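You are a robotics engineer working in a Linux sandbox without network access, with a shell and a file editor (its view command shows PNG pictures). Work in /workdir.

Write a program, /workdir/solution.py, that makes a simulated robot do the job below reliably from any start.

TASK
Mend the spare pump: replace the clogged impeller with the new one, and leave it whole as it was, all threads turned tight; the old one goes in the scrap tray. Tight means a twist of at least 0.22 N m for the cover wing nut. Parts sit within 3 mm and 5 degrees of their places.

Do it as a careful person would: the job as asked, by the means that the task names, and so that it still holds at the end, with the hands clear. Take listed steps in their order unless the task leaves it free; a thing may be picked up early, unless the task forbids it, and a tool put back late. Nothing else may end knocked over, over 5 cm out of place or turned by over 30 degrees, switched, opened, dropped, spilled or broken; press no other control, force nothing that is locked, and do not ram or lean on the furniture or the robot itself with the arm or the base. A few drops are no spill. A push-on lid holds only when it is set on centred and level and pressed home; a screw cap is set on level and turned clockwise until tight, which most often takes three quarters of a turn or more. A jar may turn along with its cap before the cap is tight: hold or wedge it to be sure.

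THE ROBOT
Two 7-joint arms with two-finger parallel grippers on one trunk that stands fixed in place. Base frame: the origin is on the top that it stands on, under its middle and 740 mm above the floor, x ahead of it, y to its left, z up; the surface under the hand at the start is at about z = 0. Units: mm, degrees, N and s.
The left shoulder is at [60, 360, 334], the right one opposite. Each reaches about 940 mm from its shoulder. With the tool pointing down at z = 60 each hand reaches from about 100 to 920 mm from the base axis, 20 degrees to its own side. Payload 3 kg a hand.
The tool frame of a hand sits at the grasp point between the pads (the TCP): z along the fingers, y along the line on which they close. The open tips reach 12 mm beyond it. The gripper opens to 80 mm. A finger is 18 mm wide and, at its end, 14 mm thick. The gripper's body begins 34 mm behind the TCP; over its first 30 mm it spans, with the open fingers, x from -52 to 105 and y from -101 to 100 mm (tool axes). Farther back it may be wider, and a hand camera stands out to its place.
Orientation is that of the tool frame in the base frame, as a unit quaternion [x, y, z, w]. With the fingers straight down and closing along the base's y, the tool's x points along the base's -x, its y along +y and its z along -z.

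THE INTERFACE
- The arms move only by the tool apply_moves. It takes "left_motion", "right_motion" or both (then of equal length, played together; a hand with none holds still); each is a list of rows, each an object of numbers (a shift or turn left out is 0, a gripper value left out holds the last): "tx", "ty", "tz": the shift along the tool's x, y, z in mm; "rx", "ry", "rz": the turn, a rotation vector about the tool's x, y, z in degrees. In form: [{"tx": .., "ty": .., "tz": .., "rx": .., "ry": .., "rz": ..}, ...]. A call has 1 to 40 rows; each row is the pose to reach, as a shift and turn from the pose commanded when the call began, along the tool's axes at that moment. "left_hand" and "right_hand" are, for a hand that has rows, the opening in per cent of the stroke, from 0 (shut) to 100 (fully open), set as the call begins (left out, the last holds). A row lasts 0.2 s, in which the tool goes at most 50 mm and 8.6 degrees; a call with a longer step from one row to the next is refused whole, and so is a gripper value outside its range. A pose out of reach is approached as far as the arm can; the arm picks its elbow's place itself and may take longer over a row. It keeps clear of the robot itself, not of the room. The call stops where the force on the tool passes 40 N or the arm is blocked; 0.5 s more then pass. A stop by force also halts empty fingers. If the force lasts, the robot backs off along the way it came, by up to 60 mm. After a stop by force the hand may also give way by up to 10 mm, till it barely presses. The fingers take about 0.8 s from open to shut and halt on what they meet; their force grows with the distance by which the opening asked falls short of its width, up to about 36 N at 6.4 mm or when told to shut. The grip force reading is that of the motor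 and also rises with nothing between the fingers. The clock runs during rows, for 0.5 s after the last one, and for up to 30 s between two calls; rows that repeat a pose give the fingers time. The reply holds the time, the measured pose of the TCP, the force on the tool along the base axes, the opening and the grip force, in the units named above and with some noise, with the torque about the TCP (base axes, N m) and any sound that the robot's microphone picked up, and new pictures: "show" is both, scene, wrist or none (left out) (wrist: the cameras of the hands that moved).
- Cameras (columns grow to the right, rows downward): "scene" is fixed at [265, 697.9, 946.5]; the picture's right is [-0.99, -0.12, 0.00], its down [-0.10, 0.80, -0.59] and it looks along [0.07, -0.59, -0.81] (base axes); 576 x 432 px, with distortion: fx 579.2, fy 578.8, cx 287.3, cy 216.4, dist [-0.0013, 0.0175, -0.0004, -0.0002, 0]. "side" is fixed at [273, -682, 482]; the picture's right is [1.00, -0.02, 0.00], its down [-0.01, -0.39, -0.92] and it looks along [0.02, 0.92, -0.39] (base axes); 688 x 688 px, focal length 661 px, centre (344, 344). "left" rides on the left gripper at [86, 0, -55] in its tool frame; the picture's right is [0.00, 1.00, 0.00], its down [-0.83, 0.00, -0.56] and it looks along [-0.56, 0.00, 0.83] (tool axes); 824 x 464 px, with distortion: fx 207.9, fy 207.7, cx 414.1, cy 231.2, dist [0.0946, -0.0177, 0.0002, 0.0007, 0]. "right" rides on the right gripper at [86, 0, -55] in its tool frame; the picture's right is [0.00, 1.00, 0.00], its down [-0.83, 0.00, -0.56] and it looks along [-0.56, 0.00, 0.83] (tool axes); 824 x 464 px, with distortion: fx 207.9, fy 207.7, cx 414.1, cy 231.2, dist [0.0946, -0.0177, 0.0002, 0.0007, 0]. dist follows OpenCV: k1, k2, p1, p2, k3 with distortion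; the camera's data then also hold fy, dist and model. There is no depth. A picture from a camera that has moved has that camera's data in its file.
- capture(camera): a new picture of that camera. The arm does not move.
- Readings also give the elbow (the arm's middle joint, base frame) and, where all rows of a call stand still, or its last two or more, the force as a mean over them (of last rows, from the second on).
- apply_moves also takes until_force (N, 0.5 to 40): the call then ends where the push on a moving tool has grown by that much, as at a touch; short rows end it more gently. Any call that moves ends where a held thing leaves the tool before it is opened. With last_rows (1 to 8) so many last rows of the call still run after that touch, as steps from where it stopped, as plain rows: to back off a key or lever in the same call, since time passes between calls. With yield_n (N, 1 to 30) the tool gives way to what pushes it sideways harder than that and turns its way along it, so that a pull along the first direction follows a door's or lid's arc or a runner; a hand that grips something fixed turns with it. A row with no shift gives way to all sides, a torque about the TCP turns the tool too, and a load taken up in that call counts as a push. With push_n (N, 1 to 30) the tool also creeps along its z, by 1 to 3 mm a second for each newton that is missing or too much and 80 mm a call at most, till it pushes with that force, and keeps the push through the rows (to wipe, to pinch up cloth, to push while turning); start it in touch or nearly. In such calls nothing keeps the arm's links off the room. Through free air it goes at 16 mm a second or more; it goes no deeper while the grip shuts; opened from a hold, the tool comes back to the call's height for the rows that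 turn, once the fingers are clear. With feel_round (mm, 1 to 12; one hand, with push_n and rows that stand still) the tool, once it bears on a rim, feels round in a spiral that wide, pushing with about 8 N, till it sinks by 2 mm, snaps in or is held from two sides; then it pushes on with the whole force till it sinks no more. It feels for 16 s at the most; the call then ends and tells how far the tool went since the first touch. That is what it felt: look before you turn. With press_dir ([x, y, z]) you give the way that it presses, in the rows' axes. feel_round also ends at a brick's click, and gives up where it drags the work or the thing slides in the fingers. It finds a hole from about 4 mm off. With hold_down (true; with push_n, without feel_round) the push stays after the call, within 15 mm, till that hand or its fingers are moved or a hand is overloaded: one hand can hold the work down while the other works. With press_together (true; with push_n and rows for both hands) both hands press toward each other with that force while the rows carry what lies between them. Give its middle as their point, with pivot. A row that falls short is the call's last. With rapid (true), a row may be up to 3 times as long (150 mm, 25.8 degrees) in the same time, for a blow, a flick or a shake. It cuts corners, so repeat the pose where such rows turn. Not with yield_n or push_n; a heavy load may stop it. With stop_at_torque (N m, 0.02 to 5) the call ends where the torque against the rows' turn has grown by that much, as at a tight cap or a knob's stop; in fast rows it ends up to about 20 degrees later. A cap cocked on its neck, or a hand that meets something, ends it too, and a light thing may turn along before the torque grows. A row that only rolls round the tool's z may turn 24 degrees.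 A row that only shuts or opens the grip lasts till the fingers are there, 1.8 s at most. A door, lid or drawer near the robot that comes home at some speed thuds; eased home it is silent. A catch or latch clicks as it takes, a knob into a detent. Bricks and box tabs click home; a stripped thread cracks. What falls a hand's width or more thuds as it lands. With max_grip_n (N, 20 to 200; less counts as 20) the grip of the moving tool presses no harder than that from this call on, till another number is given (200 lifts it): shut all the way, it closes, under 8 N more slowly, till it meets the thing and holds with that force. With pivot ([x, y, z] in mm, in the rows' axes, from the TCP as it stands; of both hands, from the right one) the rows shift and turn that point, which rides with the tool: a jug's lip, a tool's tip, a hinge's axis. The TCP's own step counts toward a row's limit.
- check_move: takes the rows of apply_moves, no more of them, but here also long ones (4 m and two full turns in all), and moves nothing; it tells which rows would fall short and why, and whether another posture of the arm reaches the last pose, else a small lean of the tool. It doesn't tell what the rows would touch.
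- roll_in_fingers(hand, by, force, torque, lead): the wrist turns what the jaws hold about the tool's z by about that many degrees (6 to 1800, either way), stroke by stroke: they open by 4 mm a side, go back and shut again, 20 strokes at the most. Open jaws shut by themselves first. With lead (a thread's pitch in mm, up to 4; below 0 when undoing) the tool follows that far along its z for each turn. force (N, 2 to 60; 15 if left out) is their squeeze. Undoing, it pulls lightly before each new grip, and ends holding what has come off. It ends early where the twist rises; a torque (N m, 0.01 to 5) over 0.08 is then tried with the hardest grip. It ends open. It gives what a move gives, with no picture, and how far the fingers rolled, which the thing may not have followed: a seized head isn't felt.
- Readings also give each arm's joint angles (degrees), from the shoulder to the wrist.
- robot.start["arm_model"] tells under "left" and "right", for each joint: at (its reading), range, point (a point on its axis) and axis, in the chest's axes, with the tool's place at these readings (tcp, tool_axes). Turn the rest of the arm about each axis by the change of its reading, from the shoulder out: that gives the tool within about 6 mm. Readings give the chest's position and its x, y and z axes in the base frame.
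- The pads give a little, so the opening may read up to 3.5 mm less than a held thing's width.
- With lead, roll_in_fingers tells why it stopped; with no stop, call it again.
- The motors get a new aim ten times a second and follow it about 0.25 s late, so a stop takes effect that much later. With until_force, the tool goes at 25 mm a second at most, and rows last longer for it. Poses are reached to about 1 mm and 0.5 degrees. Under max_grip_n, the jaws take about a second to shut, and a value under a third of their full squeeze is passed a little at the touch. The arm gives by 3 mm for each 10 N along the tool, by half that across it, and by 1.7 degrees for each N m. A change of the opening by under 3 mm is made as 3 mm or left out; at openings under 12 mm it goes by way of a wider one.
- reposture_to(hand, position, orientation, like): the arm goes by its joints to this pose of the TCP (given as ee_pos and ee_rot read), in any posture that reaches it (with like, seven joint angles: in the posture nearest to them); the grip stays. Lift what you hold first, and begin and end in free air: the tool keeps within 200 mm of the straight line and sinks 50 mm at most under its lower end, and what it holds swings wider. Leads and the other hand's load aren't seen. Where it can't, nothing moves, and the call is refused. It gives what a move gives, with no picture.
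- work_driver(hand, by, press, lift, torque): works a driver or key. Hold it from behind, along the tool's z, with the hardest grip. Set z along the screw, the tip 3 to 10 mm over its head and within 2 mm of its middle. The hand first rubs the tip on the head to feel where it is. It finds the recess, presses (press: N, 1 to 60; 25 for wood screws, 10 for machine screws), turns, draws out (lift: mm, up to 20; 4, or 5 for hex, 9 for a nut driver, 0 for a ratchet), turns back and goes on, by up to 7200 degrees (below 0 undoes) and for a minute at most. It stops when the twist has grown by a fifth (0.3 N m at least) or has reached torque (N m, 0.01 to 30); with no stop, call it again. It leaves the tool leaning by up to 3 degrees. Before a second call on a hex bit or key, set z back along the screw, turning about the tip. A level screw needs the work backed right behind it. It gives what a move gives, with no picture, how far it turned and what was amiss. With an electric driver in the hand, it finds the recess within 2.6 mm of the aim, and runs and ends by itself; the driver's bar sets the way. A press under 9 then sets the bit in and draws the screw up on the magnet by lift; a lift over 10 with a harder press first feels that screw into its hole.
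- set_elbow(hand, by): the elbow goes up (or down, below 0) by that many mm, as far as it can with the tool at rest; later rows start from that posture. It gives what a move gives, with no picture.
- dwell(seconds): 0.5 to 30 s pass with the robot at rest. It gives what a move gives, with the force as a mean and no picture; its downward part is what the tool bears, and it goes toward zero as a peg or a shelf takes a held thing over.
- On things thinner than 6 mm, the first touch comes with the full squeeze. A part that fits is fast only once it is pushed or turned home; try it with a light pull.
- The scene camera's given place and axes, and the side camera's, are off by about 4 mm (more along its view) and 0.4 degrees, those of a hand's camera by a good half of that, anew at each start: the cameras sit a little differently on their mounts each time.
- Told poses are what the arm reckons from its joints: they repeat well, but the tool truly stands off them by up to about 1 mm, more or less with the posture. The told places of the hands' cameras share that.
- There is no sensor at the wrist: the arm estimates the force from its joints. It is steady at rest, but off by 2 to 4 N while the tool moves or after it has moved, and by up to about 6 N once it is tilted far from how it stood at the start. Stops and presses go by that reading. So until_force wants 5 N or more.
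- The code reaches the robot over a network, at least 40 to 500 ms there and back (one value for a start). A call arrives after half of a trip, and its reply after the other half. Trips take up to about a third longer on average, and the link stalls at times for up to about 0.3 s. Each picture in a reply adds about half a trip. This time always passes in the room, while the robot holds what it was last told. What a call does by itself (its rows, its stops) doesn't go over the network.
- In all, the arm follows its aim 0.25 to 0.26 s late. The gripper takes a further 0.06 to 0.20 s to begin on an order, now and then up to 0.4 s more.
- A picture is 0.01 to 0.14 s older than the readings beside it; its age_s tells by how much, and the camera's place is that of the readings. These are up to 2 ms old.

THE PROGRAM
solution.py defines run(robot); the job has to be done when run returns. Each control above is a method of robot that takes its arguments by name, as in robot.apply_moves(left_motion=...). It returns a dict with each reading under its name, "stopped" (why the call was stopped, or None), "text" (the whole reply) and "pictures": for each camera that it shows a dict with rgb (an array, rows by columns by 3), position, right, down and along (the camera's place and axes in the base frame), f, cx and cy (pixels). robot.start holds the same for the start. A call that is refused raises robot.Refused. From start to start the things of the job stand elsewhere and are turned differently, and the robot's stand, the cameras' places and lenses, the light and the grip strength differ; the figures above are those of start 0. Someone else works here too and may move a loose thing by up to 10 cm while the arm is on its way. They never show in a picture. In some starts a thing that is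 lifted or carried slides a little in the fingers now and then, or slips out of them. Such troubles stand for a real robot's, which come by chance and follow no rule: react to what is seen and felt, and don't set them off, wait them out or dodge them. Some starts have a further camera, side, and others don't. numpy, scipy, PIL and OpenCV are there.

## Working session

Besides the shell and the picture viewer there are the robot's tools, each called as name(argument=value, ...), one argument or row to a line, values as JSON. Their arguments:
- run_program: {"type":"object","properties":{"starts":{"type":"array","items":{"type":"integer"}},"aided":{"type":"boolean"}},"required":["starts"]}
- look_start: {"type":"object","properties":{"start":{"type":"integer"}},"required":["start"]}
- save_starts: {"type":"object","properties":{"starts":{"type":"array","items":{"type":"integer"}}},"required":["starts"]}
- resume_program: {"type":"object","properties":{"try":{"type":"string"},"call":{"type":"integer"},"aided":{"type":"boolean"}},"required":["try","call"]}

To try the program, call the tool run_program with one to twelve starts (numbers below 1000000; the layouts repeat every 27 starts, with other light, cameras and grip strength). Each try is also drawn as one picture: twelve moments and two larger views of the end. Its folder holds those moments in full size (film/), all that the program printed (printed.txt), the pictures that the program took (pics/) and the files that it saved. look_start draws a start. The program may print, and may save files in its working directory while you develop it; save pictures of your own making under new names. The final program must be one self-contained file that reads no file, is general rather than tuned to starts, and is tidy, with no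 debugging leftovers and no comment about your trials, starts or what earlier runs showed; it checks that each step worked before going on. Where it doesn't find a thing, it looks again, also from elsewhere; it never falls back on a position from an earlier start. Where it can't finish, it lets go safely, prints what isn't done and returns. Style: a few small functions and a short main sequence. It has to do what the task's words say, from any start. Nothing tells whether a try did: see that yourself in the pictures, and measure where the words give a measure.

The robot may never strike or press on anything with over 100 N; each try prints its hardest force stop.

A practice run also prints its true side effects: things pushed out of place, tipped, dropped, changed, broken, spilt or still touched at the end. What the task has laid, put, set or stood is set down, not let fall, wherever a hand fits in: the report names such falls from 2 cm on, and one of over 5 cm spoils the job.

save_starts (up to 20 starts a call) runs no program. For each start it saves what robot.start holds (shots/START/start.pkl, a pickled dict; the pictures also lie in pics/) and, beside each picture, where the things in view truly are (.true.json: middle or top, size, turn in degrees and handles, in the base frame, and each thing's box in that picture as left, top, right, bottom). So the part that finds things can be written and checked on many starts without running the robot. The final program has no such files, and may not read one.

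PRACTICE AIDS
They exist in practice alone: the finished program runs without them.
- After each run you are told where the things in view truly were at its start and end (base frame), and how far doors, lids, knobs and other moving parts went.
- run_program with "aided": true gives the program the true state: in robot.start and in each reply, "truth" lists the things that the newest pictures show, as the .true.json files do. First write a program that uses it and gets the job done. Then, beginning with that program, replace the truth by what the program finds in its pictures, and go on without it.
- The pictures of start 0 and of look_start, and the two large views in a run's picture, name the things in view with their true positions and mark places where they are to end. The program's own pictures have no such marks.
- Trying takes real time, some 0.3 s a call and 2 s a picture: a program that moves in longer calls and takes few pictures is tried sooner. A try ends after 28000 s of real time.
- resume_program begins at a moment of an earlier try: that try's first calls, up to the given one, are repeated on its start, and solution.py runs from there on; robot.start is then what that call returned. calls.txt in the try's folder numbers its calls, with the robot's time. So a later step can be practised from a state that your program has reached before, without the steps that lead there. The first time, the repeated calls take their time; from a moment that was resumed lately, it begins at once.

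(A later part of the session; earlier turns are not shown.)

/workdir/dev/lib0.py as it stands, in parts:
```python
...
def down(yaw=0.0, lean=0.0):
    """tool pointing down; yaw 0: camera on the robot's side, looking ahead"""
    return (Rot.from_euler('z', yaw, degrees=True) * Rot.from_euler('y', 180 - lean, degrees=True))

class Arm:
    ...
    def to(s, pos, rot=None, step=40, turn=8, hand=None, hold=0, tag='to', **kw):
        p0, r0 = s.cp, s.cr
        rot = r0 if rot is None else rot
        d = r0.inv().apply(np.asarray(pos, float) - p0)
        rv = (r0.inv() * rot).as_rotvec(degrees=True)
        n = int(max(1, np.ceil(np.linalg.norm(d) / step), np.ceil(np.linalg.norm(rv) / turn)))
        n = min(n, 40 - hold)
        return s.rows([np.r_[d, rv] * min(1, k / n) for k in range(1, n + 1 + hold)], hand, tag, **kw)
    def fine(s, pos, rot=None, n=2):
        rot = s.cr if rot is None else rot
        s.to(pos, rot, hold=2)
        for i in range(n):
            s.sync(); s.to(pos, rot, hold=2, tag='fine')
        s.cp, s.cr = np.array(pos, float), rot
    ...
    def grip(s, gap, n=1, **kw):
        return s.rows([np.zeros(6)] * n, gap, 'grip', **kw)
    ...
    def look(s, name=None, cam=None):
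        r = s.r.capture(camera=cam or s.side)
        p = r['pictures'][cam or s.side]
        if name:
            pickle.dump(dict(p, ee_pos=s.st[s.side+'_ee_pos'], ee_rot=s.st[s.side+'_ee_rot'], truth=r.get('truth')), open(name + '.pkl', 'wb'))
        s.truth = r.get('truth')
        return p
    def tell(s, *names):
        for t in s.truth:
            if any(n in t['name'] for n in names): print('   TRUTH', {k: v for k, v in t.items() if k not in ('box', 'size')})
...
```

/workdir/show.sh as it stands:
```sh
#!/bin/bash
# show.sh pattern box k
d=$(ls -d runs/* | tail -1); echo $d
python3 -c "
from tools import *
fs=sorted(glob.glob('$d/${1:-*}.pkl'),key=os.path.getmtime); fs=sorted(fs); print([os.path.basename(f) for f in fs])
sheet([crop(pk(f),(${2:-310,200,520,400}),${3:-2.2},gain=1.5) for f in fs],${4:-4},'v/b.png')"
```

```bash
cd /workdir && cut -c1-260 runs/010_start0/printed.txt | tail -60; ls runs runs/010_start0
```

```text
to       t=156.1 p=[245.3, 149.8, 129.8] d=[ 0.3 -0.2 -0.2] e=[0.  0.3 0. ] F=[-0.9, -1.6, -1.0] M=[0.05, -0.13, -0.08] gap=40.0 gf=0.0 q7=90.4 
fine     t=157.4 p=[245.2, 149.8, 129.9] d=[ 0.2 -0.2 -0.1] e=[ 0.1 -0.2 -0. ] F=[-0.2, -1.2, 0.2] M=[0.02, 0.01, -0.11] gap=40.0 gf=0.0 q7=90.9 
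to       t=158.8 p=[245.2, 150.3, 109.5] d=[0.2 0.3 0. ] e=[ 0.1 -0.2 -0. ] F=[-1.7, -0.5, -0.6] M=[-0.01, -0.35, -0.05] gap=40.0 gf=0.0 q7=92.8 
fine     t=160.1 p=[245.2, 150.2, 109.6] d=[0.2 0.2 0.1] e=[ 0.1 -0.2 -0. ] F=[-1.6, -0.4, -0.6] M=[-0.02, -0.36, -0.07] gap=40.0 gf=0.0 q7=92.8 
grip     t=161.4 p=[245.2, 149.9, 109.5] d=[ 0.2 -0.1  0. ] e=[0.  0.1 0. ] F=[-1.7, -2.7, -0.1] M=[-0.14, -0.26, -0.08] gap=20.2 gf=36.0 q7=92.4 
to       t=163.1 p=[245.2, 149.8, 109.5] d=[ 0.2 -0.2 -2. ] e=[0.  0.1 0.1] F=[-1.6, 0.4, -6.2] M=[-0.13, -0.27, -0.07] gap=20.2 gf=35.9 q7=92.4 
to       t=164.6 p=[245.2, 149.7, 113.6] d=[ 0.2 -0.3  0.1] e=[0.  0.1 0. ] F=[-0.2, -0.9, -0.3] M=[0.03, -0.12, -0.11] gap=20.2 gf=36.7 q7=92.0 
       ['heard: pop']
to       t=166.1 p=[245.3, 149.7, 115.4] d=[ 0.3 -0.3 -0.1] e=[0.  0.1 0. ] F=[-1.7, -0.9, -1.9] M=[-0.05, -0.28, -0.08] gap=20.2 gf=36.5 q7=91.8 
to       t=167.6 p=[245.3, 149.8, 117.6] d=[ 0.3 -0.2  0.1] e=[0.  0.1 0. ] F=[-1.7, 0.5, -1.7] M=[-0.13, -0.28, -0.14] gap=20.2 gf=36.2 q7=91.6 
to       t=169.0 p=[245.0, 150.0, 119.4] d=[ 0.   0.  -0.1] e=[0.  0.1 0.1] F=[-2.0, -0.6, -1.0] M=[-0.02, -0.4, -0.16] gap=20.2 gf=35.9 q7=91.4 
to       t=170.5 p=[244.8, 150.2, 121.8] d=[-0.2  0.2  0.3] e=[0.  0.1 0.1] F=[-1.7, -0.5, -1.1] M=[0.05, -0.39, -0.17] gap=20.2 gf=35.9 q7=91.2 
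to       t=172.0 p=[244.7, 150.3, 123.9] d=[-0.3  0.3  0.4] e=[0.  0.1 0.1] F=[-2.3, -0.9, -1.1] M=[-0.01, -0.38, -0.14] gap=20.2 gf=35.7 q7=91.0 
to       t=173.5 p=[244.9, 150.0, 125.3] d=[-0.1  0.  -0.2] e=[0.  0.1 0.1] F=[-3.2, -0.2, -1.1] M=[0.01, -0.5, -0.14] gap=20.2 gf=36.4 q7=90.8 
   TRUTH {'name': 'shaft cap', 'centre': [245.0, 150.0, 121.0], 'yaw': -90.0, 'tilt': 0, 'foot_top_z': [112.0, 129.0]}
   TRUTH {'name': 'clogged impeller', 'centre': [245.0, 150.0, 81.0], 'yaw': -90.0, 'tilt': 0, 'foot_top_z': [66.0, 96.0]}
to       t=174.8 p=[244.7, 149.7, 170.0] d=[-0.3 -0.3  0. ] e=[0.  0.1 0.1] F=[-1.4, 0.0, -2.4] M=[-0.04, -0.24, 0.04] gap=20.2 gf=36.5 q7=86.0 
to       t=178.4 p=[430.2, -310.9, 169.3] d=[ 0.2 -0.9 -0.7] e=[ 0.2  0.  90. ] F=[-1.4, 1.9, 0.3] M=[-0.14, -0.19, -0.07] gap=20.2 gf=35.8 q7=-87.5 
to       t=180.1 p=[430.1, -310.2, 17.7] d=[ 0.1 -0.2 -0.8] e=[ 0.2 -0.2 89.9] F=[-1.7, -0.8, -0.2] M=[0.0, -0.25, -0.12] gap=20.2 gf=36.3 q7=-66.8 
to       t=181.7 p=[430.2, -310.0, 13.0] d=[0.2 0.  4.5] e=[ 0.2 -0.1 89.9] F=[-2.7, -1.2, 1.1] M=[0.08, -0.32, -0.07] gap=20.2 gf=36.0 q7=-66.4 stopped in row 4 (right hand): the force on the tool changed by as much as was asked; the commanded pose now lies o
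       ["stopped in row 4 (right hand): the force on the tool changed by as much as was asked; the commanded pose now lies on the row's line, as far along as the tool got"]
grip     t=182.9 p=[430.2, -310.0, 12.9] d=[ 0.   0.  -0.1] e=[ 0.2 -0.1 89.9] F=[-2.5, -1.3, 0.6] M=[0.12, -0.31, -0.07] gap=40.3 gf=0.1 q7=-66.4 
to       t=184.0 p=[429.2, -310.4, 72.7] d=[-0.8 -0.4  0.2] e=[ 0.1 -0.2 89.8] F=[-0.9, -0.2, -1.1] M=[0.02, -0.35, -0.18] gap=40.3 gf=0.0 q7=-75.1 
   TRUTH {'name': 'shaft cap', 'centre': [430.0, -310.0, 8.0], 'yaw': 0.0, 'tilt': 0, 'foot_top_z': [0.0, 16.0]}
to       t=185.7 p=[428.2, -309.7, 200.7] d=[-1.8  0.3  0.7] e=[ 0.1 -0.2 89.8] F=[-0.4, -0.4, -1.0] M=[0.03, -0.2, -0.05] gap=40.3 gf=0.1 q7=-90.1 
to       t=189.0 p=[243.1, 149.8, 199.3] d=[-1.9 -0.2 -0.7] e=[ 0.  -0.2 -0.1] F=[-1.1, 0.0, -0.4] M=[0.02, -0.32, -0.08] gap=40.3 gf=0.2 q7=48.9 
to       t=190.2 p=[243.8, 149.4, 139.3] d=[-1.2 -0.6 -0.7] e=[ 0.2 -0.2  0.1] F=[-2.2, -0.3, 0.5] M=[-0.06, -0.35, -0.08] gap=34.2 gf=0.1 q7=42.8 
to       t=191.9 p=[243.7, 149.6, 95.6] d=[-1.3 -0.4 -0.4] e=[ 0.2 -0.2  0.1] F=[-0.8, -0.5, 1.4] M=[-0.04, -0.2, -0.07] gap=34.2 gf=0.0 q7=38.9 
fine     t=193.2 p=[245.3, 149.8, 95.5] d=[ 0.3 -0.2 -0.5] e=[-0.3 -0.2  0.1] F=[-2.1, 0.1, 0.1] M=[0.01, -0.28, 0.03] gap=34.2 gf=0.1 q7=39.2 
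grip     t=194.3 p=[245.2, 149.9, 95.5] d=[ 0.2 -0.1 -0.5] e=[-0.3 -0.2  0.1] F=[-2.6, -0.5, 0.9] M=[0.04, -0.38, 0.05] gap=21.8 gf=35.9 q7=39.2 
to       t=195.8 p=[245.1, 150.5, 98.1] d=[ 0.1  0.5 -0.9] e=[-0.3 -0.2  0.1] F=[-1.0, -0.2, -3.1] M=[0.0, -0.27, -0.12] gap=21.8 gf=35.7 q7=39.4 
to       t=197.2 p=[244.9, 150.6, 101.7] d=[-0.1  0.6 -0.3] e=[-0.3 -0.2  0.1] F=[-0.7, -1.0, -2.2] M=[0.14, -0.13, -0.13] gap=21.8 gf=35.4 q7=39.7 
to       t=198.7 p=[245.1, 150.6, 104.8] d=[ 0.1  0.6 -0.2] e=[-0.3 -0.2  0.1] F=[-2.5, -0.5, -3.0] M=[0.01, -0.25, -0.17] gap=21.8 gf=36.1 q7=40.6 
to       t=200.1 p=[245.1, 150.3, 107.8] d=[ 0.1  0.3 -0.2] e=[-0.3 -0.2  0.1] F=[-1.4, -0.8, -3.8] M=[-0.05, -0.25, -0.18] gap=21.8 gf=35.8 q7=40.9 
to       t=201.6 p=[245.2, 150.4, 111.0] d=[0.2 0.4 0. ] e=[-0.3 -0.2  0.1] F=[-1.5, 0.1, -3.1] M=[-0.11, -0.26, -0.16] gap=21.8 gf=36.2 q7=41.1 
to       t=203.1 p=[245.4, 150.3, 114.0] d=[0.4 0.3 0. ] e=[-0.3 -0.2  0.1] F=[-1.3, -0.1, -3.5] M=[-0.05, -0.25, -0.08] gap=21.8 gf=36.4 q7=41.3 
to       t=204.9 p=[245.1, 150.3, 170.3] d=[0.1 0.3 0.3] e=[-0.3 -0.2  0.1] F=[-0.4, -0.1, -4.5] M=[-0.08, -0.06, -0.16] gap=21.8 gf=35.6 q7=45.8 
   TRUTH {'name': 'clogged impeller', 'centre': [245.0, 150.0, 155.0], 'yaw': -90.0, 'tilt': 0, 'foot_top_z': [140.0, 170.0]}
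to       t=208.3 p=[307.5, -57.5, 170.5] d=[0.5 0.5 0.5] e=[ 0.2  0.  89.8] F=[-1.9, 0.7, -3.1] M=[-0.21, -0.3, -0.02] gap=21.8 gf=36.0 q7=-10.9 
to       t=210.0 p=[307.3, -58.1, 40.5] d=[ 0.3 -0.1  0.5] e=[ 0.2  0.  89.8] F=[-2.3, 0.3, -2.7] M=[-0.07, -0.42, 0.01] gap=21.8 gf=35.5 q7=3.9 
to       t=211.8 p=[307.6, -58.1, 33.7] d=[ 0.6 -0.1  3.7] e=[ 0.2  0.  89.8] F=[-1.5, -0.5, -2.4] M=[0.05, -0.22, 0.0] gap=21.8 gf=36.1 q7=5.6 stopped in row 5 (right hand): the force on the tool changed by as much as was asked; the commanded pose now lies on
       ["stopped in row 5 (right hand): the force on the tool changed by as much as was asked; the commanded pose now lies on the row's line, as far along as the tool got"]
grip     t=213.0 p=[307.6, -58.1, 33.7] d=[0. 0. 0.] e=[ 0.2  0.  89.8] F=[-2.2, -0.5, -0.5] M=[0.04, -0.35, -0.03] gap=39.7 gf=0.0 q7=5.6 
to       t=214.1 p=[306.1, -58.4, 93.8] d=[-0.9 -0.4 -0.2] e=[ 0.2  0.  89.8] F=[-0.6, -0.6, -1.9] M=[-0.1, -0.07, 0.01] gap=39.7 gf=0.0 q7=-11.9 
   TRUTH {'name': 'clogged impeller', 'centre': [307.0, -58.0, 19.0], 'yaw': -1.0, 'tilt': 0, 'foot_top_z': [4.0, 34.0]}
to       t=215.7 p=[305.8, -57.6, 179.7] d=[-1.2  0.4 -0.3] e=[ 0.  -0.2 89.8] F=[-0.9, 0.2, -2.1] M=[0.0, -0.24, 0.0] gap=39.7 gf=0.1 q7=-11.9 
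to       t=218.7 p=[243.8, 151.3, 178.8] d=[-1.2  1.3 -1.2] e=[-0.5 -0.2 -0.1] F=[-1.9, -0.4, -0.7] M=[-0.09, -0.29, -0.07] gap=39.7 gf=0.2 q7=48.8 
to       t=219.8 p=[244.2, 150.1, 128.5] d=[-0.8  0.1 -1.5] e=[-0.5 -0.1  0. ] F=[-0.7, -1.3, 1.0] M=[0.1, -0.25, -0.01] gap=79.7 gf=0.1 q7=44.5 
to       t=221.1 p=[298.6, 150.4, 128.8] d=[-1.4  0.4 -1.2] e=[-0.5  0.   0.1] F=[-2.3, -0.8, 0.3] M=[0.01, -0.53, 0.0] gap=79.7 gf=0.0 q7=38.6 
runs:
003_start0
004_start0
005_start0
006_start2
006_start25
006_start4
006_start7
007_start7
008_start0
009_start0
010_start0

runs/010_start0:
a0.pkl
a1.pkl
a2.pkl
a3.pkl
a4.pkl
a5.pkl
a6.pkl
a7.pkl
a8.pkl
calls.txt
film
film.png
pics
printed.txt
solution.py
```

View /workdir/runs/010_start0/film.png

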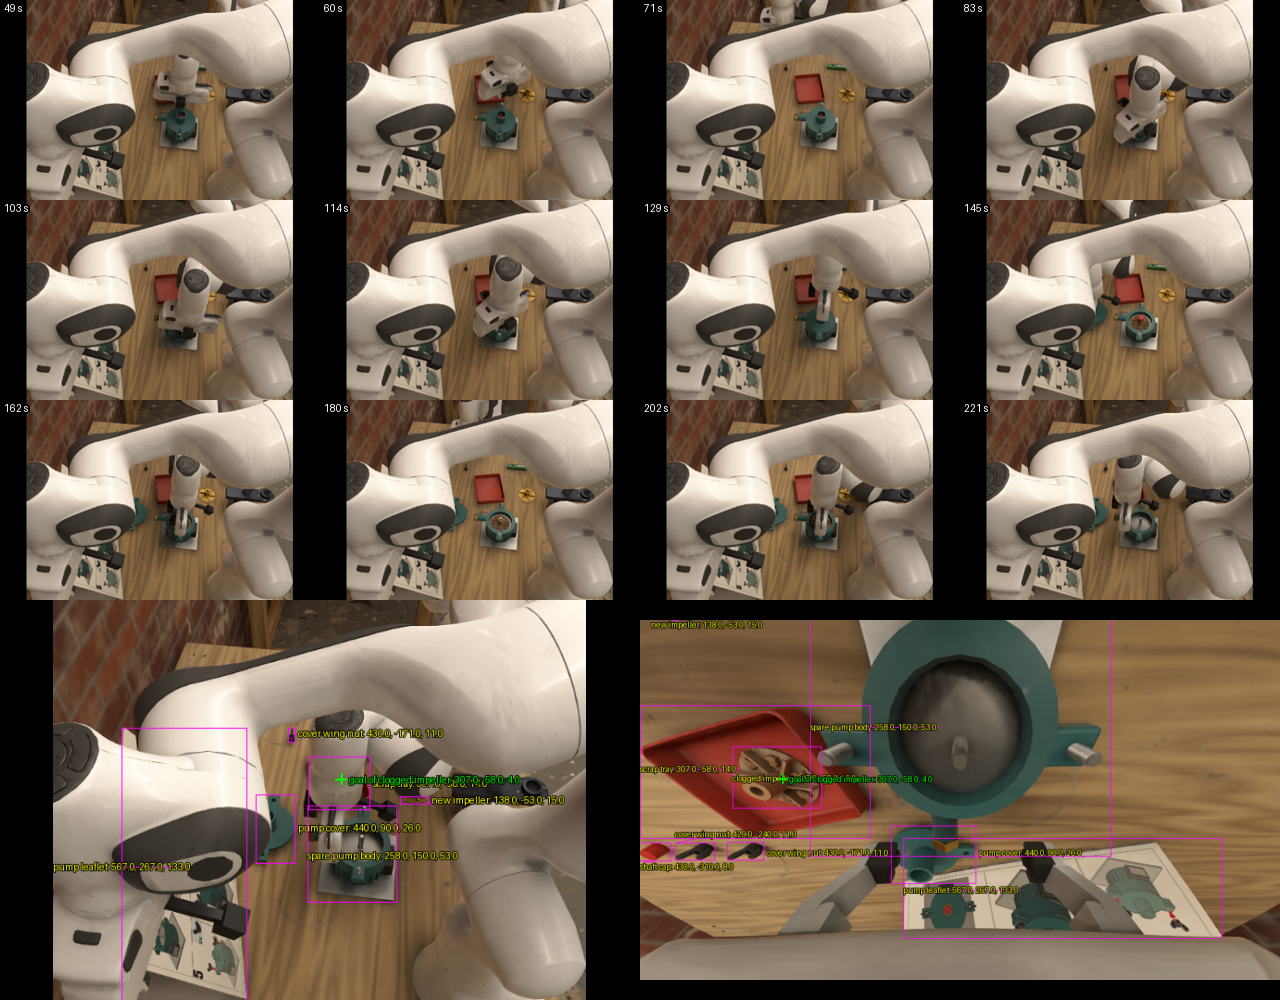

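```bash
cd /workdir && cat > dev/e8.py <<'EOF'
def run(robot):
    a = Arm(robot, 'right'); c = np.array([245, 150, 0.])
    a.to([245, 150, 200]); a.to([138, -53, 200], down(130), hand=40)
    a.to([138, -53, 90]); a.look('a0'); a.tell('new imp')
    a.fine([138, -53, 29], None, 1); a.grip(0); a.look('a1')
    a.to([138, -53, 180]); a.to([245, 150, 180], down(90)); a.fine([245, 150, 142], None, 1); a.look('a2'); a.tell('new imp')
    a.to([245, 150, 90], step=2, until_force=6); a.look('a3'); a.tell('new imp')
    a.grip(34); a.to([245, 150, 180]); a.look('a4'); a.tell('new imp')
    # cap
    a.to([430, -310, 180], down(90), hand=40); a.to([430, -310, 70]); a.look('b0')
    a.fine([430, -310, 13], None, 1); a.grip(0); a.look('b1')
    a.to([430, -310, 180]); a.to([245, 150, 180], down(90)); a.fine([245, 150, 124], None, 1); a.look('b2'); a.tell('cap')
    a.to([245, 150, 104], step=1, until_force=6); a.look('b3'); a.tell('cap')
    for k in range(8):
        a.to(a.cp - [0, 0, 1.5], step=1, hold=2)
        if a.st['right_force'][2] > 25: break
    a.look('b4'); a.tell('cap')
EOF
cat dev/lib0.py dev/e8.py > solution.py
```

```text
(no output)
```

resume_program(
  try="010_start0",
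  call=145,
  aided=true,
)

```text
start 0: the program ran to its end; ended at 283 s after 40 calls; force stops 0; side effects: sp cap is still touched; picture: runs/011_start0/film.png
truly, at the start (base frame, mm): new impeller middle [138.0, -53.0, 15.0], turned -27.0 degrees; pump cover middle [245.0, 150.0, 106.0], turned -90.0 degrees; shaft cap middle [245.0, 150.0, 105.0], turned -90.0 degrees; cover wing nut middle [245.0, 218.0, 105.0], turned -90.0 degrees; cover wing nut middle [245.0, 82.0, 105.0], turned -90.0 degrees; scrap top [307.0, -58.0, 4.0], turned -76.0 degrees; pump leaflet middle [567.0, 267.0, 133.0], turned -73.0 degrees
truly, at the end (base frame, mm): new impeller middle [245.0, 150.0, 81.0], turned -67.0 degrees; pump cover middle [440.0, 90.0, 26.0], turned -90.0 degrees; shaft cap middle [245.0, 150.0, 105.0], turned 0.0 degrees; cover wing nut middle [429.0, -240.0, 11.0], turned 89.0 degrees; cover wing nut middle [430.0, -171.0, 11.0], turned -88.0 degrees; clogged impeller middle [307.0, -58.0, 19.0], turned -1.0 degrees; scrap top [307.0, -58.0, 4.0], turned -76.0 degrees; spare pump body middle [258.0, 150.0, 53.0], turned -90.0 degrees; scrap tray middle [307.0, -58.0, 14.0], turned -76.0 degrees; pump leaflet middle [567.0, 267.0, 133.0], turned -73.0 degrees; penlight middle [190.0, -210.0, 11.0], turned 1.0 degrees; grease tub middle [30.0, -170.0, 35.0], turned -86.0 degrees
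=35.6 q7=-50.4 
to       t=262.2 p=[430.2, -310.6, 180.0] d=[ 0.2 -0.6  0. ] e=[ 0.2 -0.3 90.1] F=[-0.7, -1.2, -2.1] M=[0.08, -0.16, -0.04] gap=20.2 gf=35.9 q7=-98.3 
to       t=265.6 p=[244.2, 149.1, 181.8] d=[-0.8 -0.9  1.8] e=[ 0.2 -0.3 90.1] F=[-1.5, -0.6, -0.7] M=[-0.1, -0.24, -0.05] gap=20.2 gf=36.3 q7=-43.0 
to       t=267.1 p=[245.2, 149.2, 125.8] d=[ 0.2 -0.8  1.8] e=[ 0.1 -0.2 90.2] F=[-3.1, -0.2, 1.1] M=[0.03, -0.44, -0.06] gap=20.2 gf=35.8 q7=-48.3 
fine     t=268.3 p=[245.3, 150.3, 124.0] d=[0.3 0.3 0. ] e=[ 0.   0.2 90.1] F=[-1.1, -0.3, 0.3] M=[-0.13, -0.28, -0.07] gap=20.2 gf=36.1 q7=-48.0 
   TRUTH {'name': 'shaft cap', 'centre': [245.0, 150.0, 118.0], 'yaw': 0.0, 'tilt': 1, 'foot_top_z': [110.0, 126.0]}
to       t=272.3 p=[245.2, 150.6, 111.3] d=[0.2 0.6 7.3] e=[ 0.   0.2 90.1] F=[-1.1, -1.1, 1.3] M=[0.03, -0.2, -0.02] gap=20.2 gf=35.9 q7=-49.1 stopped in row 15 (right hand): the force on the tool changed by as much as was asked; the commanded pose now lies on the row's line, as far along as the tool got
       ["stopped in row 15 (right hand): the force on the tool changed by as much as was asked; the commanded pose now lies on the row's line, as far along as the tool got"]
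   TRUTH {'name': 'shaft cap', 'centre': [245.0, 150.0, 106.0], 'yaw': 0.0, 'tilt': 1, 'foot_top_z': [98.0, 114.0]}
to       t=274.0 p=[245.2, 150.7, 111.2] d=[0.  0.1 1.4] e=[ 0.   0.2 90.1] F=[-1.3, -1.4, 3.1] M=[-0.01, -0.19, 0.0] gap=20.2 gf=36.5 q7=-49.2 
to       t=275.4 p=[245.2, 150.9, 111.1] d=[0.  0.3 2.8] e=[ 0.1  0.2 90.1] F=[-2.4, -3.2, 8.6] M=[0.02, -0.18, -0.03] gap=20.2 gf=36.2 q7=-49.2 
to       t=276.9 p=[245.3, 150.7, 111.1] d=[0.1 0.1 4.3] e=[ 0.   0.2 90.1] F=[-2.4, -2.0, 10.7] M=[0.01, -0.15, -0.03] gap=20.2 gf=36.3 q7=-49.3 
to       t=278.4 p=[245.2, 150.9, 111.0] d=[0.  0.3 5.7] e=[ 0.   0.  90.2] F=[-1.5, -2.8, 15.1] M=[-0.04, -0.14, 0.02] gap=20.2 gf=35.9 q7=-49.3 
to       t=279.9 p=[245.0, 150.6, 109.9] d=[-0.2  0.   6.1] e=[ 0.1  0.1 90.2] F=[-3.3, -4.9, 17.3] M=[-0.05, -0.01, 0.1] gap=20.2 gf=36.1 q7=-49.5 
       ['heard: snap']
to       t=281.3 p=[245.1, 150.6, 109.9] d=[-0.1  0.   7.6] e=[ 0.1  0.1 90.2] F=[-3.8, -8.4, 22.9] M=[-0.09, -0.01, 0.08] gap=20.2 gf=35.7 q7=-49.4 
to       t=282.8 p=[245.1, 150.6, 109.8] d=[-0.1  0.   9. ] e=[ 0.1  0.1 90.2] F=[-4.2, -8.9, 25.5] M=[-0.09, -0.01, 0.09] gap=20.2 gf=36.1 q7=-49.4 
   TRUTH {'name': 'shaft cap', 'centre': [245.0, 150.0, 105.0], 'yaw': 0.0, 'tilt': 0, 'foot_top_z': [96.0, 113.0]}
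```

```bash
cd /workdir && cut -c1-200 runs/011_start0/printed.txt | head -24; tail -1 runs/011_start0/calls.txt; bash show.sh '*' 290,150,540,400 1.6 5
```

```text
to       t=222.3 p=[245.3, 148.9, 199.9] d=[ 0.3 -1.1 -0.1] e=[-0.3 -0.2  0. ] F=[-2.0, 0.1, -0.2] M=[-0.12, -0.22, -0.06] gap=79.7 gf=0.1 q7=50.9 
to       t=226.4 p=[137.7, -53.0, 199.5] d=[-0.3  0.  -0.5] e=[ -0.2  -0.2 130.2] F=[-1.4, 1.6, -0.3] M=[-0.24, -0.13, -0.1] gap=39.7 gf=0.1 q7=-18.5 
to       t=228.1 p=[138.9, -53.2, 90.1] d=[ 0.9 -0.2  0.1] e=[ 0.000e+00 -1.000e-01  1.298e+02] F=[-1.6, 1.3, 0.1] M=[-0.27, -0.22, -0.06] gap=39.7 gf=0.0 q7=-23.9 
   TRUTH {'name': 'new impeller', 'centre': [138.0, -53.0, 15.0], 'yaw': -27.0, 'tilt': 0, 'foot_top_z': [0.0, 30.0]}
to       t=230.3 p=[138.5, -52.5, 27.9] d=[ 0.5  0.5 -1.1] e=[-1.000e-01 -0.000e+00  1.299e+02] F=[-1.5, 0.1, 0.0] M=[-0.05, -0.26, -0.01] gap=39.7 gf=0.0 q7=-0.5 
fine     t=231.8 p=[138.5, -52.9, 29.0] d=[0.5 0.1 0. ] e=[-1.000e-01 -0.000e+00  1.299e+02] F=[-1.4, 0.4, 0.0] M=[-0.09, -0.22, -0.05] gap=39.7 gf=0.0 q7=-1.0 
grip     t=233.0 p=[138.5, -52.9, 28.9] d=[ 0.5  0.1 -0.1] e=[ 0.000e+00 -1.000e-01  1.299e+02] F=[-1.4, 0.1, 0.1] M=[-0.06, -0.22, -0.04] gap=20.2 gf=36.3 q7=-1.0 
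to       t=236.6 p=[136.8, -52.9, 179.9] d=[-1.2  0.1 -0.1] e=[-1.000e-01 -0.000e+00  1.299e+02] F=[-1.9, -0.4, -1.7] M=[0.06, -0.45, 0.0] gap=20.2 gf=36.1 q7=-23.7 
to       t=239.5 p=[244.5, 149.1, 181.1] d=[-0.5 -0.9  1.1] e=[ 0.2 -0.3 90.2] F=[-1.9, -0.2, -1.9] M=[-0.04, -0.28, -0.1] gap=20.2 gf=35.8 q7=-41.2 
to       t=240.8 p=[244.1, 149.3, 143.2] d=[-0.9 -0.7  1.2] e=[ 0.2 -0.3 90.2] F=[-2.5, -0.6, -1.4] M=[-0.14, -0.38, -0.16] gap=20.2 gf=36.0 q7=-45.0 
fine     t=242.0 p=[245.2, 150.2, 142.2] d=[0.2 0.2 0.2] e=[-0.   0.2 89.7] F=[-2.4, -0.8, -1.8] M=[0.02, -0.31, -0.04] gap=20.2 gf=36.0 q7=-44.4 
   TRUTH {'name': 'new impeller', 'centre': [245.0, 150.0, 128.0], 'yaw': -67.0, 'tilt': 0, 'foot_top_z': [113.0, 144.0]}
to       t=248.1 p=[245.3, 150.1, 95.0] d=[0.3 0.1 5. ] e=[-0.   0.2 89.7] F=[-1.8, -1.5, -1.5] M=[0.11, -0.21, -0.06] gap=20.2 gf=35.6 q7=-48.8 stopped in row 26 (right hand): the force on the tool c
       ["stopped in row 26 (right hand): the force on the tool changed by as much as was asked; the commanded pose now lies on the row's line, as far along as the tool got"]
   TRUTH {'name': 'new impeller', 'centre': [245.0, 150.0, 81.0], 'yaw': -67.0, 'tilt': 0, 'foot_top_z': [66.0, 96.0]}
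grip     t=249.6 p=[245.4, 150.1, 95.0] d=[0.1 0.  0. ] e=[-0.   0.2 89.7] F=[-1.6, -1.6, 0.3] M=[0.1, -0.2, -0.06] gap=34.2 gf=0.1 q7=-48.8 
to       t=250.9 p=[244.7, 149.4, 179.2] d=[-0.3 -0.6 -0.8] e=[-0.   0.2 89.7] F=[-1.9, 0.3, -1.3] M=[-0.01, -0.29, -0.17] gap=34.2 gf=0.0 q7=-41.4 
   TRUTH {'name': 'new impeller', 'centre': [245.0, 150.0, 81.0], 'yaw': -67.0, 'tilt': 0, 'foot_top_z': [66.0, 96.0]}
to       t=254.5 p=[431.5, -309.5, 180.9] d=[1.5 0.5 0.9] e=[-0.2  0.1 90.2] F=[-0.6, -0.2, -0.4] M=[-0.1, -0.1, 0.02] gap=40.3 gf=0.0 q7=-95.0 
to       t=255.8 p=[432.3, -309.1, 71.8] d=[2.3 0.9 1.8] e=[-0.3  0.3 90.2] F=[-1.3, -1.4, 0.5] M=[0.11, -0.2, -0.09] gap=40.3 gf=0.1 q7=-64.6 
to       t=257.6 p=[431.8, -309.4, 13.3] d=[1.8 0.6 0.3] e=[-0.3  0.2 90.2] F=[-2.4, 0.1, 0.5] M=[-0.09, -0.41, -0.14] gap=40.3 gf=0.1 q7=-48.8 
fine     t=258.8 p=[430.3, -309.8, 13.3] d=[0.3 0.2 0.3] e=[ 0.3 -0.3 90.1] F=[-0.5, 0.3, -0.8] M=[-0.11, -0.2, -0.07] gap=40.3 gf=0.0 q7=-50.4 
grip     t=260.1 p=[430.3, -309.8, 13.3] d=[0.3 0.2 0.3] e=[ 0.3 -0.3 90.1] F=[-0.4, 0.3, -0.7] M=[-0.12, -0.15, -0.1] gap=20.2 gf=35.6 q7=-50.4 
to       t=262.2 p=[430.2, -310.6, 180.0] d=[ 0.2 -0.6  0. ] e=[ 0.2 -0.3 90.1] F=[-0.7, -1.2, -2.1] M=[0.08, -0.16, -0.04] gap=20.2 gf=35.9 q7=-98.3 
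185 283.0 s capture
runs/011_start0
['a0.pkl', 'a1.pkl', 'a2.pkl', 'a3.pkl', 'a4.pkl', 'b0.pkl', 'b1.pkl', 'b2.pkl', 'b3.pkl', 'b4.pkl']
```

View /workdir/v/b.png

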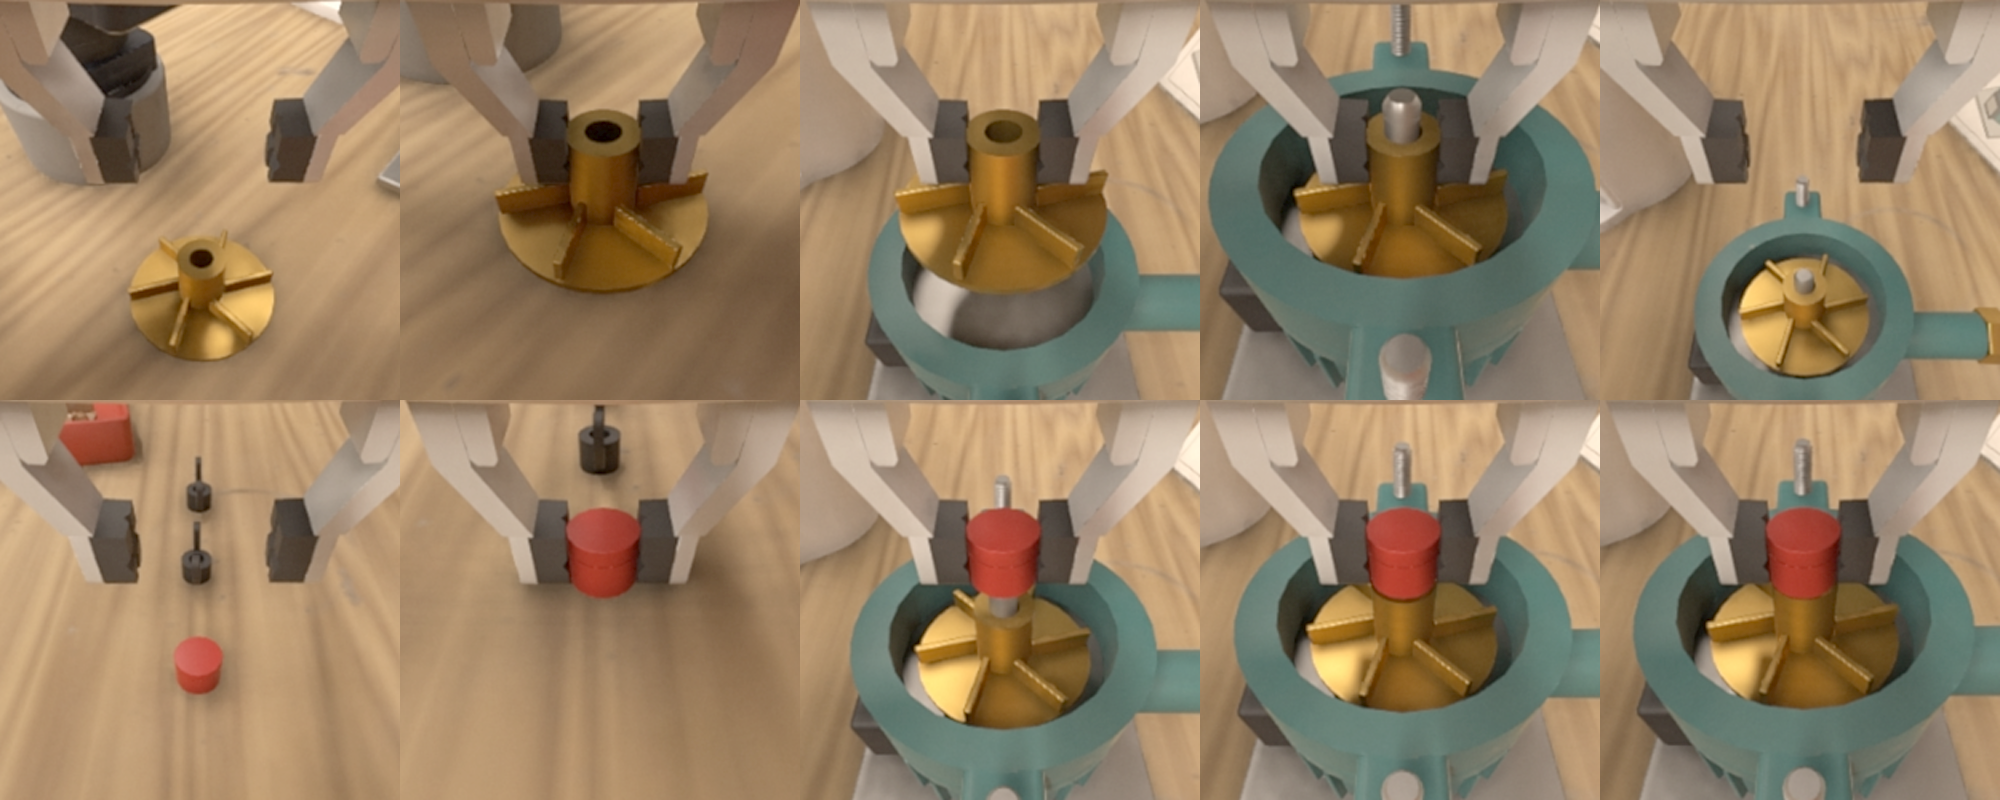

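```bash
cd /workdir && cat > dev/e9.py <<'EOF'
def run(robot):
    a = Arm(robot, 'right'); c = np.array([245, 150, 0.])
    a.cp = a.cp - [0, 0, 9]
    a.to(a.cp + [0, 0, 9], step=3, hold=2)
    a.to(a.cp + [0, 0, 1.2], step=1, hold=3)
    a.grip(40); a.to([245, 150, 190]); a.look('a0'); a.tell('cap')
    a.to([440, 90, 190], down(90), hand=64); a.to([440, 90, 100]); a.look('a1')
    a.fine([440, 90, 43], None, 1); a.grip(0); a.look('a2')
    a.to([440, 90, 190]); a.to([245, 150, 190]); a.fine([245, 150, 150], None, 1); a.look('a3'); a.tell('pump cover')
    a.to([245, 150, 118], step=2, until_force=6); a.look('a4'); a.tell('pump cover')
    a.grip(64); a.to([245, 150, 190]); a.look('a5'); a.tell('pump cover')
    # nut
    a.to([430, -171, 190], down(90), hand=40); a.to([430, -171, 60]); a.look('b0')
    a.fine([430, -171, 13], None, 1); a.grip(0); a.look('b1')
    a.to([430, -171, 190]); a.to([245, 82, 190], down(130)); a.to([245, 82, 190], down(170)); a.fine([245, 82, 126], None, 1); a.look('b2'); a.tell('nut')
    a.to([245, 82, 108], step=1, until_force=5); a.look('b3'); a.tell('nut')
EOF
cat dev/lib0.py dev/e9.py > solution.py
```

```text
(no output)
```

resume_program(
  try="011_start0",
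  call=184,
  aided=true,
)

```text
start 0: the program ran to its end; ended at 333 s after 37 calls; force stops 0; side effects: sp nut1 is still touched; picture: runs/012_start0/film.png
truly, at the start (base frame, mm): new impeller middle [138.0, -53.0, 15.0], turned -27.0 degrees; pump cover middle [245.0, 150.0, 106.0], turned -90.0 degrees; shaft cap middle [245.0, 150.0, 105.0], turned -90.0 degrees; cover wing nut middle [245.0, 218.0, 105.0], turned -90.0 degrees; cover wing nut middle [245.0, 82.0, 105.0], turned -90.0 degrees; scrap top [307.0, -58.0, 4.0], turned -76.0 degrees; pump leaflet middle [567.0, 267.0, 133.0], turned -73.0 degrees
truly, at the end (base frame, mm): new impeller middle [245.0, 150.0, 81.0], turned -67.0 degrees; pump cover middle [246.0, 151.0, 106.0], turned -90.0 degrees; shaft cap middle [245.0, 150.0, 105.0], turned 0.0 degrees; cover wing nut middle [429.0, -240.0, 11.0], turned 89.0 degrees; cover wing nut middle [245.0, 82.0, 113.0], turned -8.0 degrees; clogged impeller middle [307.0, -58.0, 19.0], turned -1.0 degrees; scrap top [307.0, -58.0, 4.0], turned -76.0 degrees; spare pump body middle [258.0, 150.0, 53.0], turned -90.0 degrees; scrap tray middle [307.0, -58.0, 14.0], turned -76.0 degrees; penlight middle [190.0, -210.0, 11.0], turned 1.0 degrees; grease tub middle [30.0, -170.0, 35.0], turned -86.0 degrees; pump leaflet middle [567.0, 267.0, 133.0], turned -73.0 degrees
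_top_z': [80.0, 131.0]}
to       t=313.3 p=[428.0, -172.5, 189.0] d=[-2.  -1.5 -1. ] e=[ 0.2 -0.3 89.7] F=[-1.9, 0.8, -1.5] M=[-0.2, -0.19, -0.06] gap=40.0 gf=0.0 q7=-78.7 
to       t=314.8 p=[428.1, -171.1, 59.0] d=[-1.9 -0.1 -1. ] e=[ 0.1 -0.1 89.7] F=[-0.8, -0.9, 0.9] M=[0.02, -0.14, -0.05] gap=40.0 gf=0.0 q7=-33.3 
to       t=316.5 p=[428.5, -171.2, 12.3] d=[-1.5 -0.2 -0.7] e=[ 0.  -0.2 89.7] F=[-2.6, -0.4, 0.6] M=[-0.12, -0.37, 0.02] gap=40.0 gf=0.0 q7=-23.2 
fine     t=317.8 p=[429.5, -171.1, 13.1] d=[-0.5 -0.1  0.1] e=[-0.  -0.2 90.2] F=[-1.6, 0.7, 0.1] M=[-0.21, -0.23, -0.11] gap=40.0 gf=0.1 q7=-23.9 
grip     t=319.0 p=[429.5, -171.1, 13.1] d=[-0.5 -0.1  0.1] e=[-0.  -0.2 90.2] F=[-1.6, 0.7, 0.2] M=[-0.19, -0.21, -0.11] gap=16.0 gf=35.8 q7=-23.9 
to       t=321.2 p=[429.7, -171.3, 190.0] d=[-0.3 -0.3 -0. ] e=[-0.1  0.2 90.2] F=[-1.6, 0.0, -1.0] M=[-0.09, -0.32, -0.06] gap=16.0 gf=36.5 q7=-79.5 
to       t=324.2 p=[244.7, 80.9, 189.3] d=[-0.3 -1.1 -0.7] e=[ 0.000e+00 -1.000e-01  1.299e+02] F=[-2.0, -0.1, -0.8] M=[0.09, -0.34, -0.02] gap=16.0 gf=35.8 q7=-74.6 
to       t=326.1 p=[244.7, 80.6, 189.4] d=[-0.3 -1.4 -0.6] e=[ -0.    0.  170.2] F=[-1.3, 0.6, -0.8] M=[-0.17, -0.23, 0.01] gap=16.0 gf=36.5 q7=-108.4 
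to       t=327.5 p=[244.7, 80.6, 125.9] d=[-0.3 -1.4 -0.1] e=[ -0.   0. 170.] F=[-1.6, 0.5, -1.0] M=[-0.15, -0.29, -0.07] gap=16.0 gf=35.8 q7=-124.5 
fine     t=328.9 p=[245.2, 82.0, 125.8] d=[ 0.2  0.  -0.2] e=[ -0.   0. 170.] F=[-0.5, 0.3, -0.5] M=[-0.13, -0.2, -0.09] gap=16.0 gf=35.7 q7=-124.6 
   TRUTH {'name': 'cover wing nut', 'centre': [429.0, -240.0, 11.0], 'yaw': 89.0, 'tilt': 0, 'foot_top_z': [0.0, 23.0]}
   TRUTH {'name': 'cover wing nut', 'centre': [245.0, 82.0, 124.0], 'yaw': -8.0, 'tilt': 0, 'foot_top_z': [112.0, 135.0]}
to       t=332.4 p=[245.0, 82.1, 114.8] d=[0.  0.1 6.8] e=[ -0.   0. 170.] F=[-1.1, 0.0, 1.3] M=[-0.03, -0.16, 0.06] gap=16.0 gf=35.4 q7=-126.5 stopped in row 12 (right hand): the force on the tool changed by as much as was asked; the commanded pose now lies on the row's line, as far along as the tool got
       ["stopped in row 12 (right hand): the force on the tool changed by as much as was asked; the commanded pose now lies on the row's line, as far along as the tool got"]
   TRUTH {'name': 'cover wing nut', 'centre': [429.0, -240.0, 11.0], 'yaw': 89.0, 'tilt': 0, 'foot_top_z': [0.0, 23.0]}
   TRUTH {'name': 'cover wing nut', 'centre': [245.0, 82.0, 113.0], 'yaw': -8.0, 'tilt': 0, 'foot_top_z': [101.0, 124.0]}
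```

```bash
cd /workdir && cut -c1-200 runs/012_start0/printed.txt | head -50; tail -1 runs/012_start0/calls.txt; bash show.sh '*' 290,150,540,400 1.6 5
```

```text
to       t=284.5 p=[245.1, 150.4, 110.0] d=[0.  0.  0.1] e=[-0.2  0.2 90.2] F=[-0.2, -0.6, 1.1] M=[-0.03, -0.21, 0.06] gap=20.2 gf=35.4 q7=-49.1 
to       t=286.2 p=[245.1, 150.4, 110.0] d=[ 0.   0.  -1.1] e=[-0.2  0.2 90.2] F=[0.0, -0.1, -2.3] M=[-0.02, -0.16, 0.06] gap=20.2 gf=35.9 q7=-49.1 
grip     t=287.4 p=[245.0, 150.6, 111.2] d=[-0.1  0.2  0.1] e=[-0.2  0.2 90.2] F=[-1.5, 0.1, 0.9] M=[-0.05, -0.22, 0.02] gap=40.3 gf=0.1 q7=-49.1 
to       t=288.5 p=[244.5, 150.1, 189.3] d=[-0.5  0.1 -0.7] e=[-0.2  0.1 90.2] F=[-1.4, 0.1, -1.4] M=[-0.12, -0.24, -0.09] gap=40.3 gf=0.1 q7=-42.4 
   TRUTH {'name': 'shaft cap', 'centre': [245.0, 150.0, 105.0], 'yaw': 0.0, 'tilt': 0, 'foot_top_z': [97.0, 113.0]}
to       t=290.6 p=[439.4, 88.9, 189.9] d=[-0.6 -1.1 -0.1] e=[ 0.2 -0.1 89.8] F=[-1.8, -0.5, -0.3] M=[-0.07, -0.29, -0.19] gap=64.3 gf=0.0 q7=-64.4 
to       t=292.0 p=[439.4, 88.6, 99.6] d=[-0.6 -1.4 -0.4] e=[ 0.  -0.2 89.7] F=[-0.3, -0.1, -0.5] M=[-0.05, -0.16, -0.03] gap=64.3 gf=0.1 q7=-69.5 
to       t=293.7 p=[439.6, 89.1, 43.2] d=[-0.4 -0.9  0.2] e=[ 0.  -0.2 89.7] F=[-1.4, -1.4, 0.4] M=[0.05, -0.26, -0.14] gap=64.3 gf=0.0 q7=-72.8 
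fine     t=295.0 p=[440.4, 89.7, 43.0] d=[ 0.4 -0.3  0. ] e=[ 0.   0.2 90.2] F=[-2.6, 0.1, 0.8] M=[-0.15, -0.54, -0.03] gap=64.3 gf=0.1 q7=-72.7 
grip     t=296.8 p=[440.4, 89.6, 43.0] d=[ 0.4 -0.4  0. ] e=[ 0.   0.2 90.2] F=[-2.8, -0.2, 0.2] M=[-0.15, -0.5, -0.01] gap=38.1 gf=35.8 q7=-72.8 
to       t=299.3 p=[440.4, 91.2, 189.3] d=[ 0.4  1.2 -0.7] e=[ 0.   0.2 90.2] F=[-2.2, -0.6, -3.4] M=[0.05, -0.3, -0.12] gap=38.1 gf=35.9 q7=-63.9 
to       t=301.1 p=[244.5, 151.2, 189.4] d=[-0.5  1.2 -0.6] e=[-0.1  0.2 90. ] F=[-0.9, -1.0, -3.3] M=[0.13, -0.26, 0.01] gap=38.1 gf=35.7 q7=-42.6 
to       t=302.4 p=[244.4, 150.3, 148.9] d=[-0.6  0.3 -1.1] e=[ 0.   0.2 90.2] F=[-0.5, -0.7, -2.3] M=[0.07, -0.17, -0.05] gap=38.1 gf=35.9 q7=-46.2 
fine     t=303.6 p=[245.5, 150.5, 149.7] d=[ 0.5  0.5 -0.3] e=[ 0.   0.2 90.2] F=[-1.0, -1.1, -3.5] M=[0.1, -0.24, -0.09] gap=38.1 gf=35.5 q7=-46.2 
   TRUTH {'name': 'pump cover', 'centre': [245.0, 151.0, 132.0], 'yaw': -90.0, 'tilt': 0, 'foot_top_z': [107.0, 158.0]}
to       t=307.8 p=[245.8, 150.3, 123.0] d=[0.8 0.3 5. ] e=[ 0.   0.2 90.2] F=[-1.2, -1.3, -3.9] M=[0.02, -0.36, -0.01] gap=38.1 gf=36.0 q7=-48.2 stopped in row 16 (right hand): the force on the tool 
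       ["stopped in row 16 (right hand): the force on the tool changed by as much as was asked; the commanded pose now lies on the row's line, as far along as the tool got"]
   TRUTH {'name': 'pump cover', 'centre': [246.0, 151.0, 106.0], 'yaw': -90.0, 'tilt': 0, 'foot_top_z': [80.0, 131.0]}
grip     t=309.3 p=[245.9, 150.4, 123.0] d=[0.1 0.1 0. ] e=[ 0.   0.2 90.2] F=[-1.5, -1.3, -0.4] M=[0.01, -0.39, -0.03] gap=64.0 gf=0.1 q7=-48.2 
to       t=310.4 p=[244.2, 149.8, 189.1] d=[-0.8 -0.2 -0.9] e=[ 0.   0.2 90.2] F=[-1.9, 0.2, -1.2] M=[0.03, -0.24, -0.15] gap=64.0 gf=0.1 q7=-42.4 
   TRUTH {'name': 'pump cover', 'centre': [246.0, 151.0, 106.0], 'yaw': -90.0, 'tilt': 0, 'foot_top_z': [80.0, 131.0]}
to       t=313.3 p=[428.0, -172.5, 189.0] d=[-2.  -1.5 -1. ] e=[ 0.2 -0.3 89.7] F=[-1.9, 0.8, -1.5] M=[-0.2, -0.19, -0.06] gap=40.0 gf=0.0 q7=-78.7 
to       t=314.8 p=[428.1, -171.1, 59.0] d=[-1.9 -0.1 -1. ] e=[ 0.1 -0.1 89.7] F=[-0.8, -0.9, 0.9] M=[0.02, -0.14, -0.05] gap=40.0 gf=0.0 q7=-33.3 
to       t=316.5 p=[428.5, -171.2, 12.3] d=[-1.5 -0.2 -0.7] e=[ 0.  -0.2 89.7] F=[-2.6, -0.4, 0.6] M=[-0.12, -0.37, 0.02] gap=40.0 gf=0.0 q7=-23.2 
fine     t=317.8 p=[429.5, -171.1, 13.1] d=[-0.5 -0.1  0.1] e=[-0.  -0.2 90.2] F=[-1.6, 0.7, 0.1] M=[-0.21, -0.23, -0.11] gap=40.0 gf=0.1 q7=-23.9 
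grip     t=319.0 p=[429.5, -171.1, 13.1] d=[-0.5 -0.1  0.1] e=[-0.  -0.2 90.2] F=[-1.6, 0.7, 0.2] M=[-0.19, -0.21, -0.11] gap=16.0 gf=35.8 q7=-23.9 
to       t=321.2 p=[429.7, -171.3, 190.0] d=[-0.3 -0.3 -0. ] e=[-0.1  0.2 90.2] F=[-1.6, 0.0, -1.0] M=[-0.09, -0.32, -0.06] gap=16.0 gf=36.5 q7=-79.5 
to       t=324.2 p=[244.7, 80.9, 189.3] d=[-0.3 -1.1 -0.7] e=[ 0.000e+00 -1.000e-01  1.299e+02] F=[-2.0, -0.1, -0.8] M=[0.09, -0.34, -0.02] gap=16.0 gf=35.8 q7=-74.6 
to       t=326.1 p=[244.7, 80.6, 189.4] d=[-0.3 -1.4 -0.6] e=[ -0.    0.  170.2] F=[-1.3, 0.6, -0.8] M=[-0.17, -0.23, 0.01] gap=16.0 gf=36.5 q7=-108.4 
to       t=327.5 p=[244.7, 80.6, 125.9] d=[-0.3 -1.4 -0.1] e=[ -0.   0. 170.] F=[-1.6, 0.5, -1.0] M=[-0.15, -0.29, -0.07] gap=16.0 gf=35.8 q7=-124.5 
fine     t=328.9 p=[245.2, 82.0, 125.8] d=[ 0.2  0.  -0.2] e=[ -0.   0. 170.] F=[-0.5, 0.3, -0.5] M=[-0.13, -0.2, -0.09] gap=16.0 gf=35.7 q7=-124.6 
   TRUTH {'name': 'cover wing nut', 'centre': [429.0, -240.0, 11.0], 'yaw': 89.0, 'tilt': 0, 'foot_top_z': [0.0, 23.0]}
   TRUTH {'name': 'cover wing nut', 'centre': [245.0, 82.0, 124.0], 'yaw': -8.0, 'tilt': 0, 'foot_top_z': [112.0, 135.0]}
to       t=332.4 p=[245.0, 82.1, 114.8] d=[0.  0.1 6.8] e=[ -0.   0. 170.] F=[-1.1, 0.0, 1.3] M=[-0.03, -0.16, 0.06] gap=16.0 gf=35.4 q7=-126.5 stopped in row 12 (right hand): the force on the tool ch
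       ["stopped in row 12 (right hand): the force on the tool changed by as much as was asked; the commanded pose now lies on the row's line, as far along as the tool got"]
   TRUTH {'name': 'cover wing nut', 'centre': [429.0, -240.0, 11.0], 'yaw': 89.0, 'tilt': 0, 'foot_top_z': [0.0, 23.0]}
   TRUTH {'name': 'cover wing nut', 'centre': [245.0, 82.0, 113.0], 'yaw': -8.0, 'tilt': 0, 'foot_top_z': [101.0, 124.0]}
221 332.5 s capture
runs/012_start0
['a0.pkl', 'a1.pkl', 'a2.pkl', 'a3.pkl', 'a4.pkl', 'a5.pkl', 'b0.pkl', 'b1.pkl', 'b2.pkl', 'b3.pkl']
```

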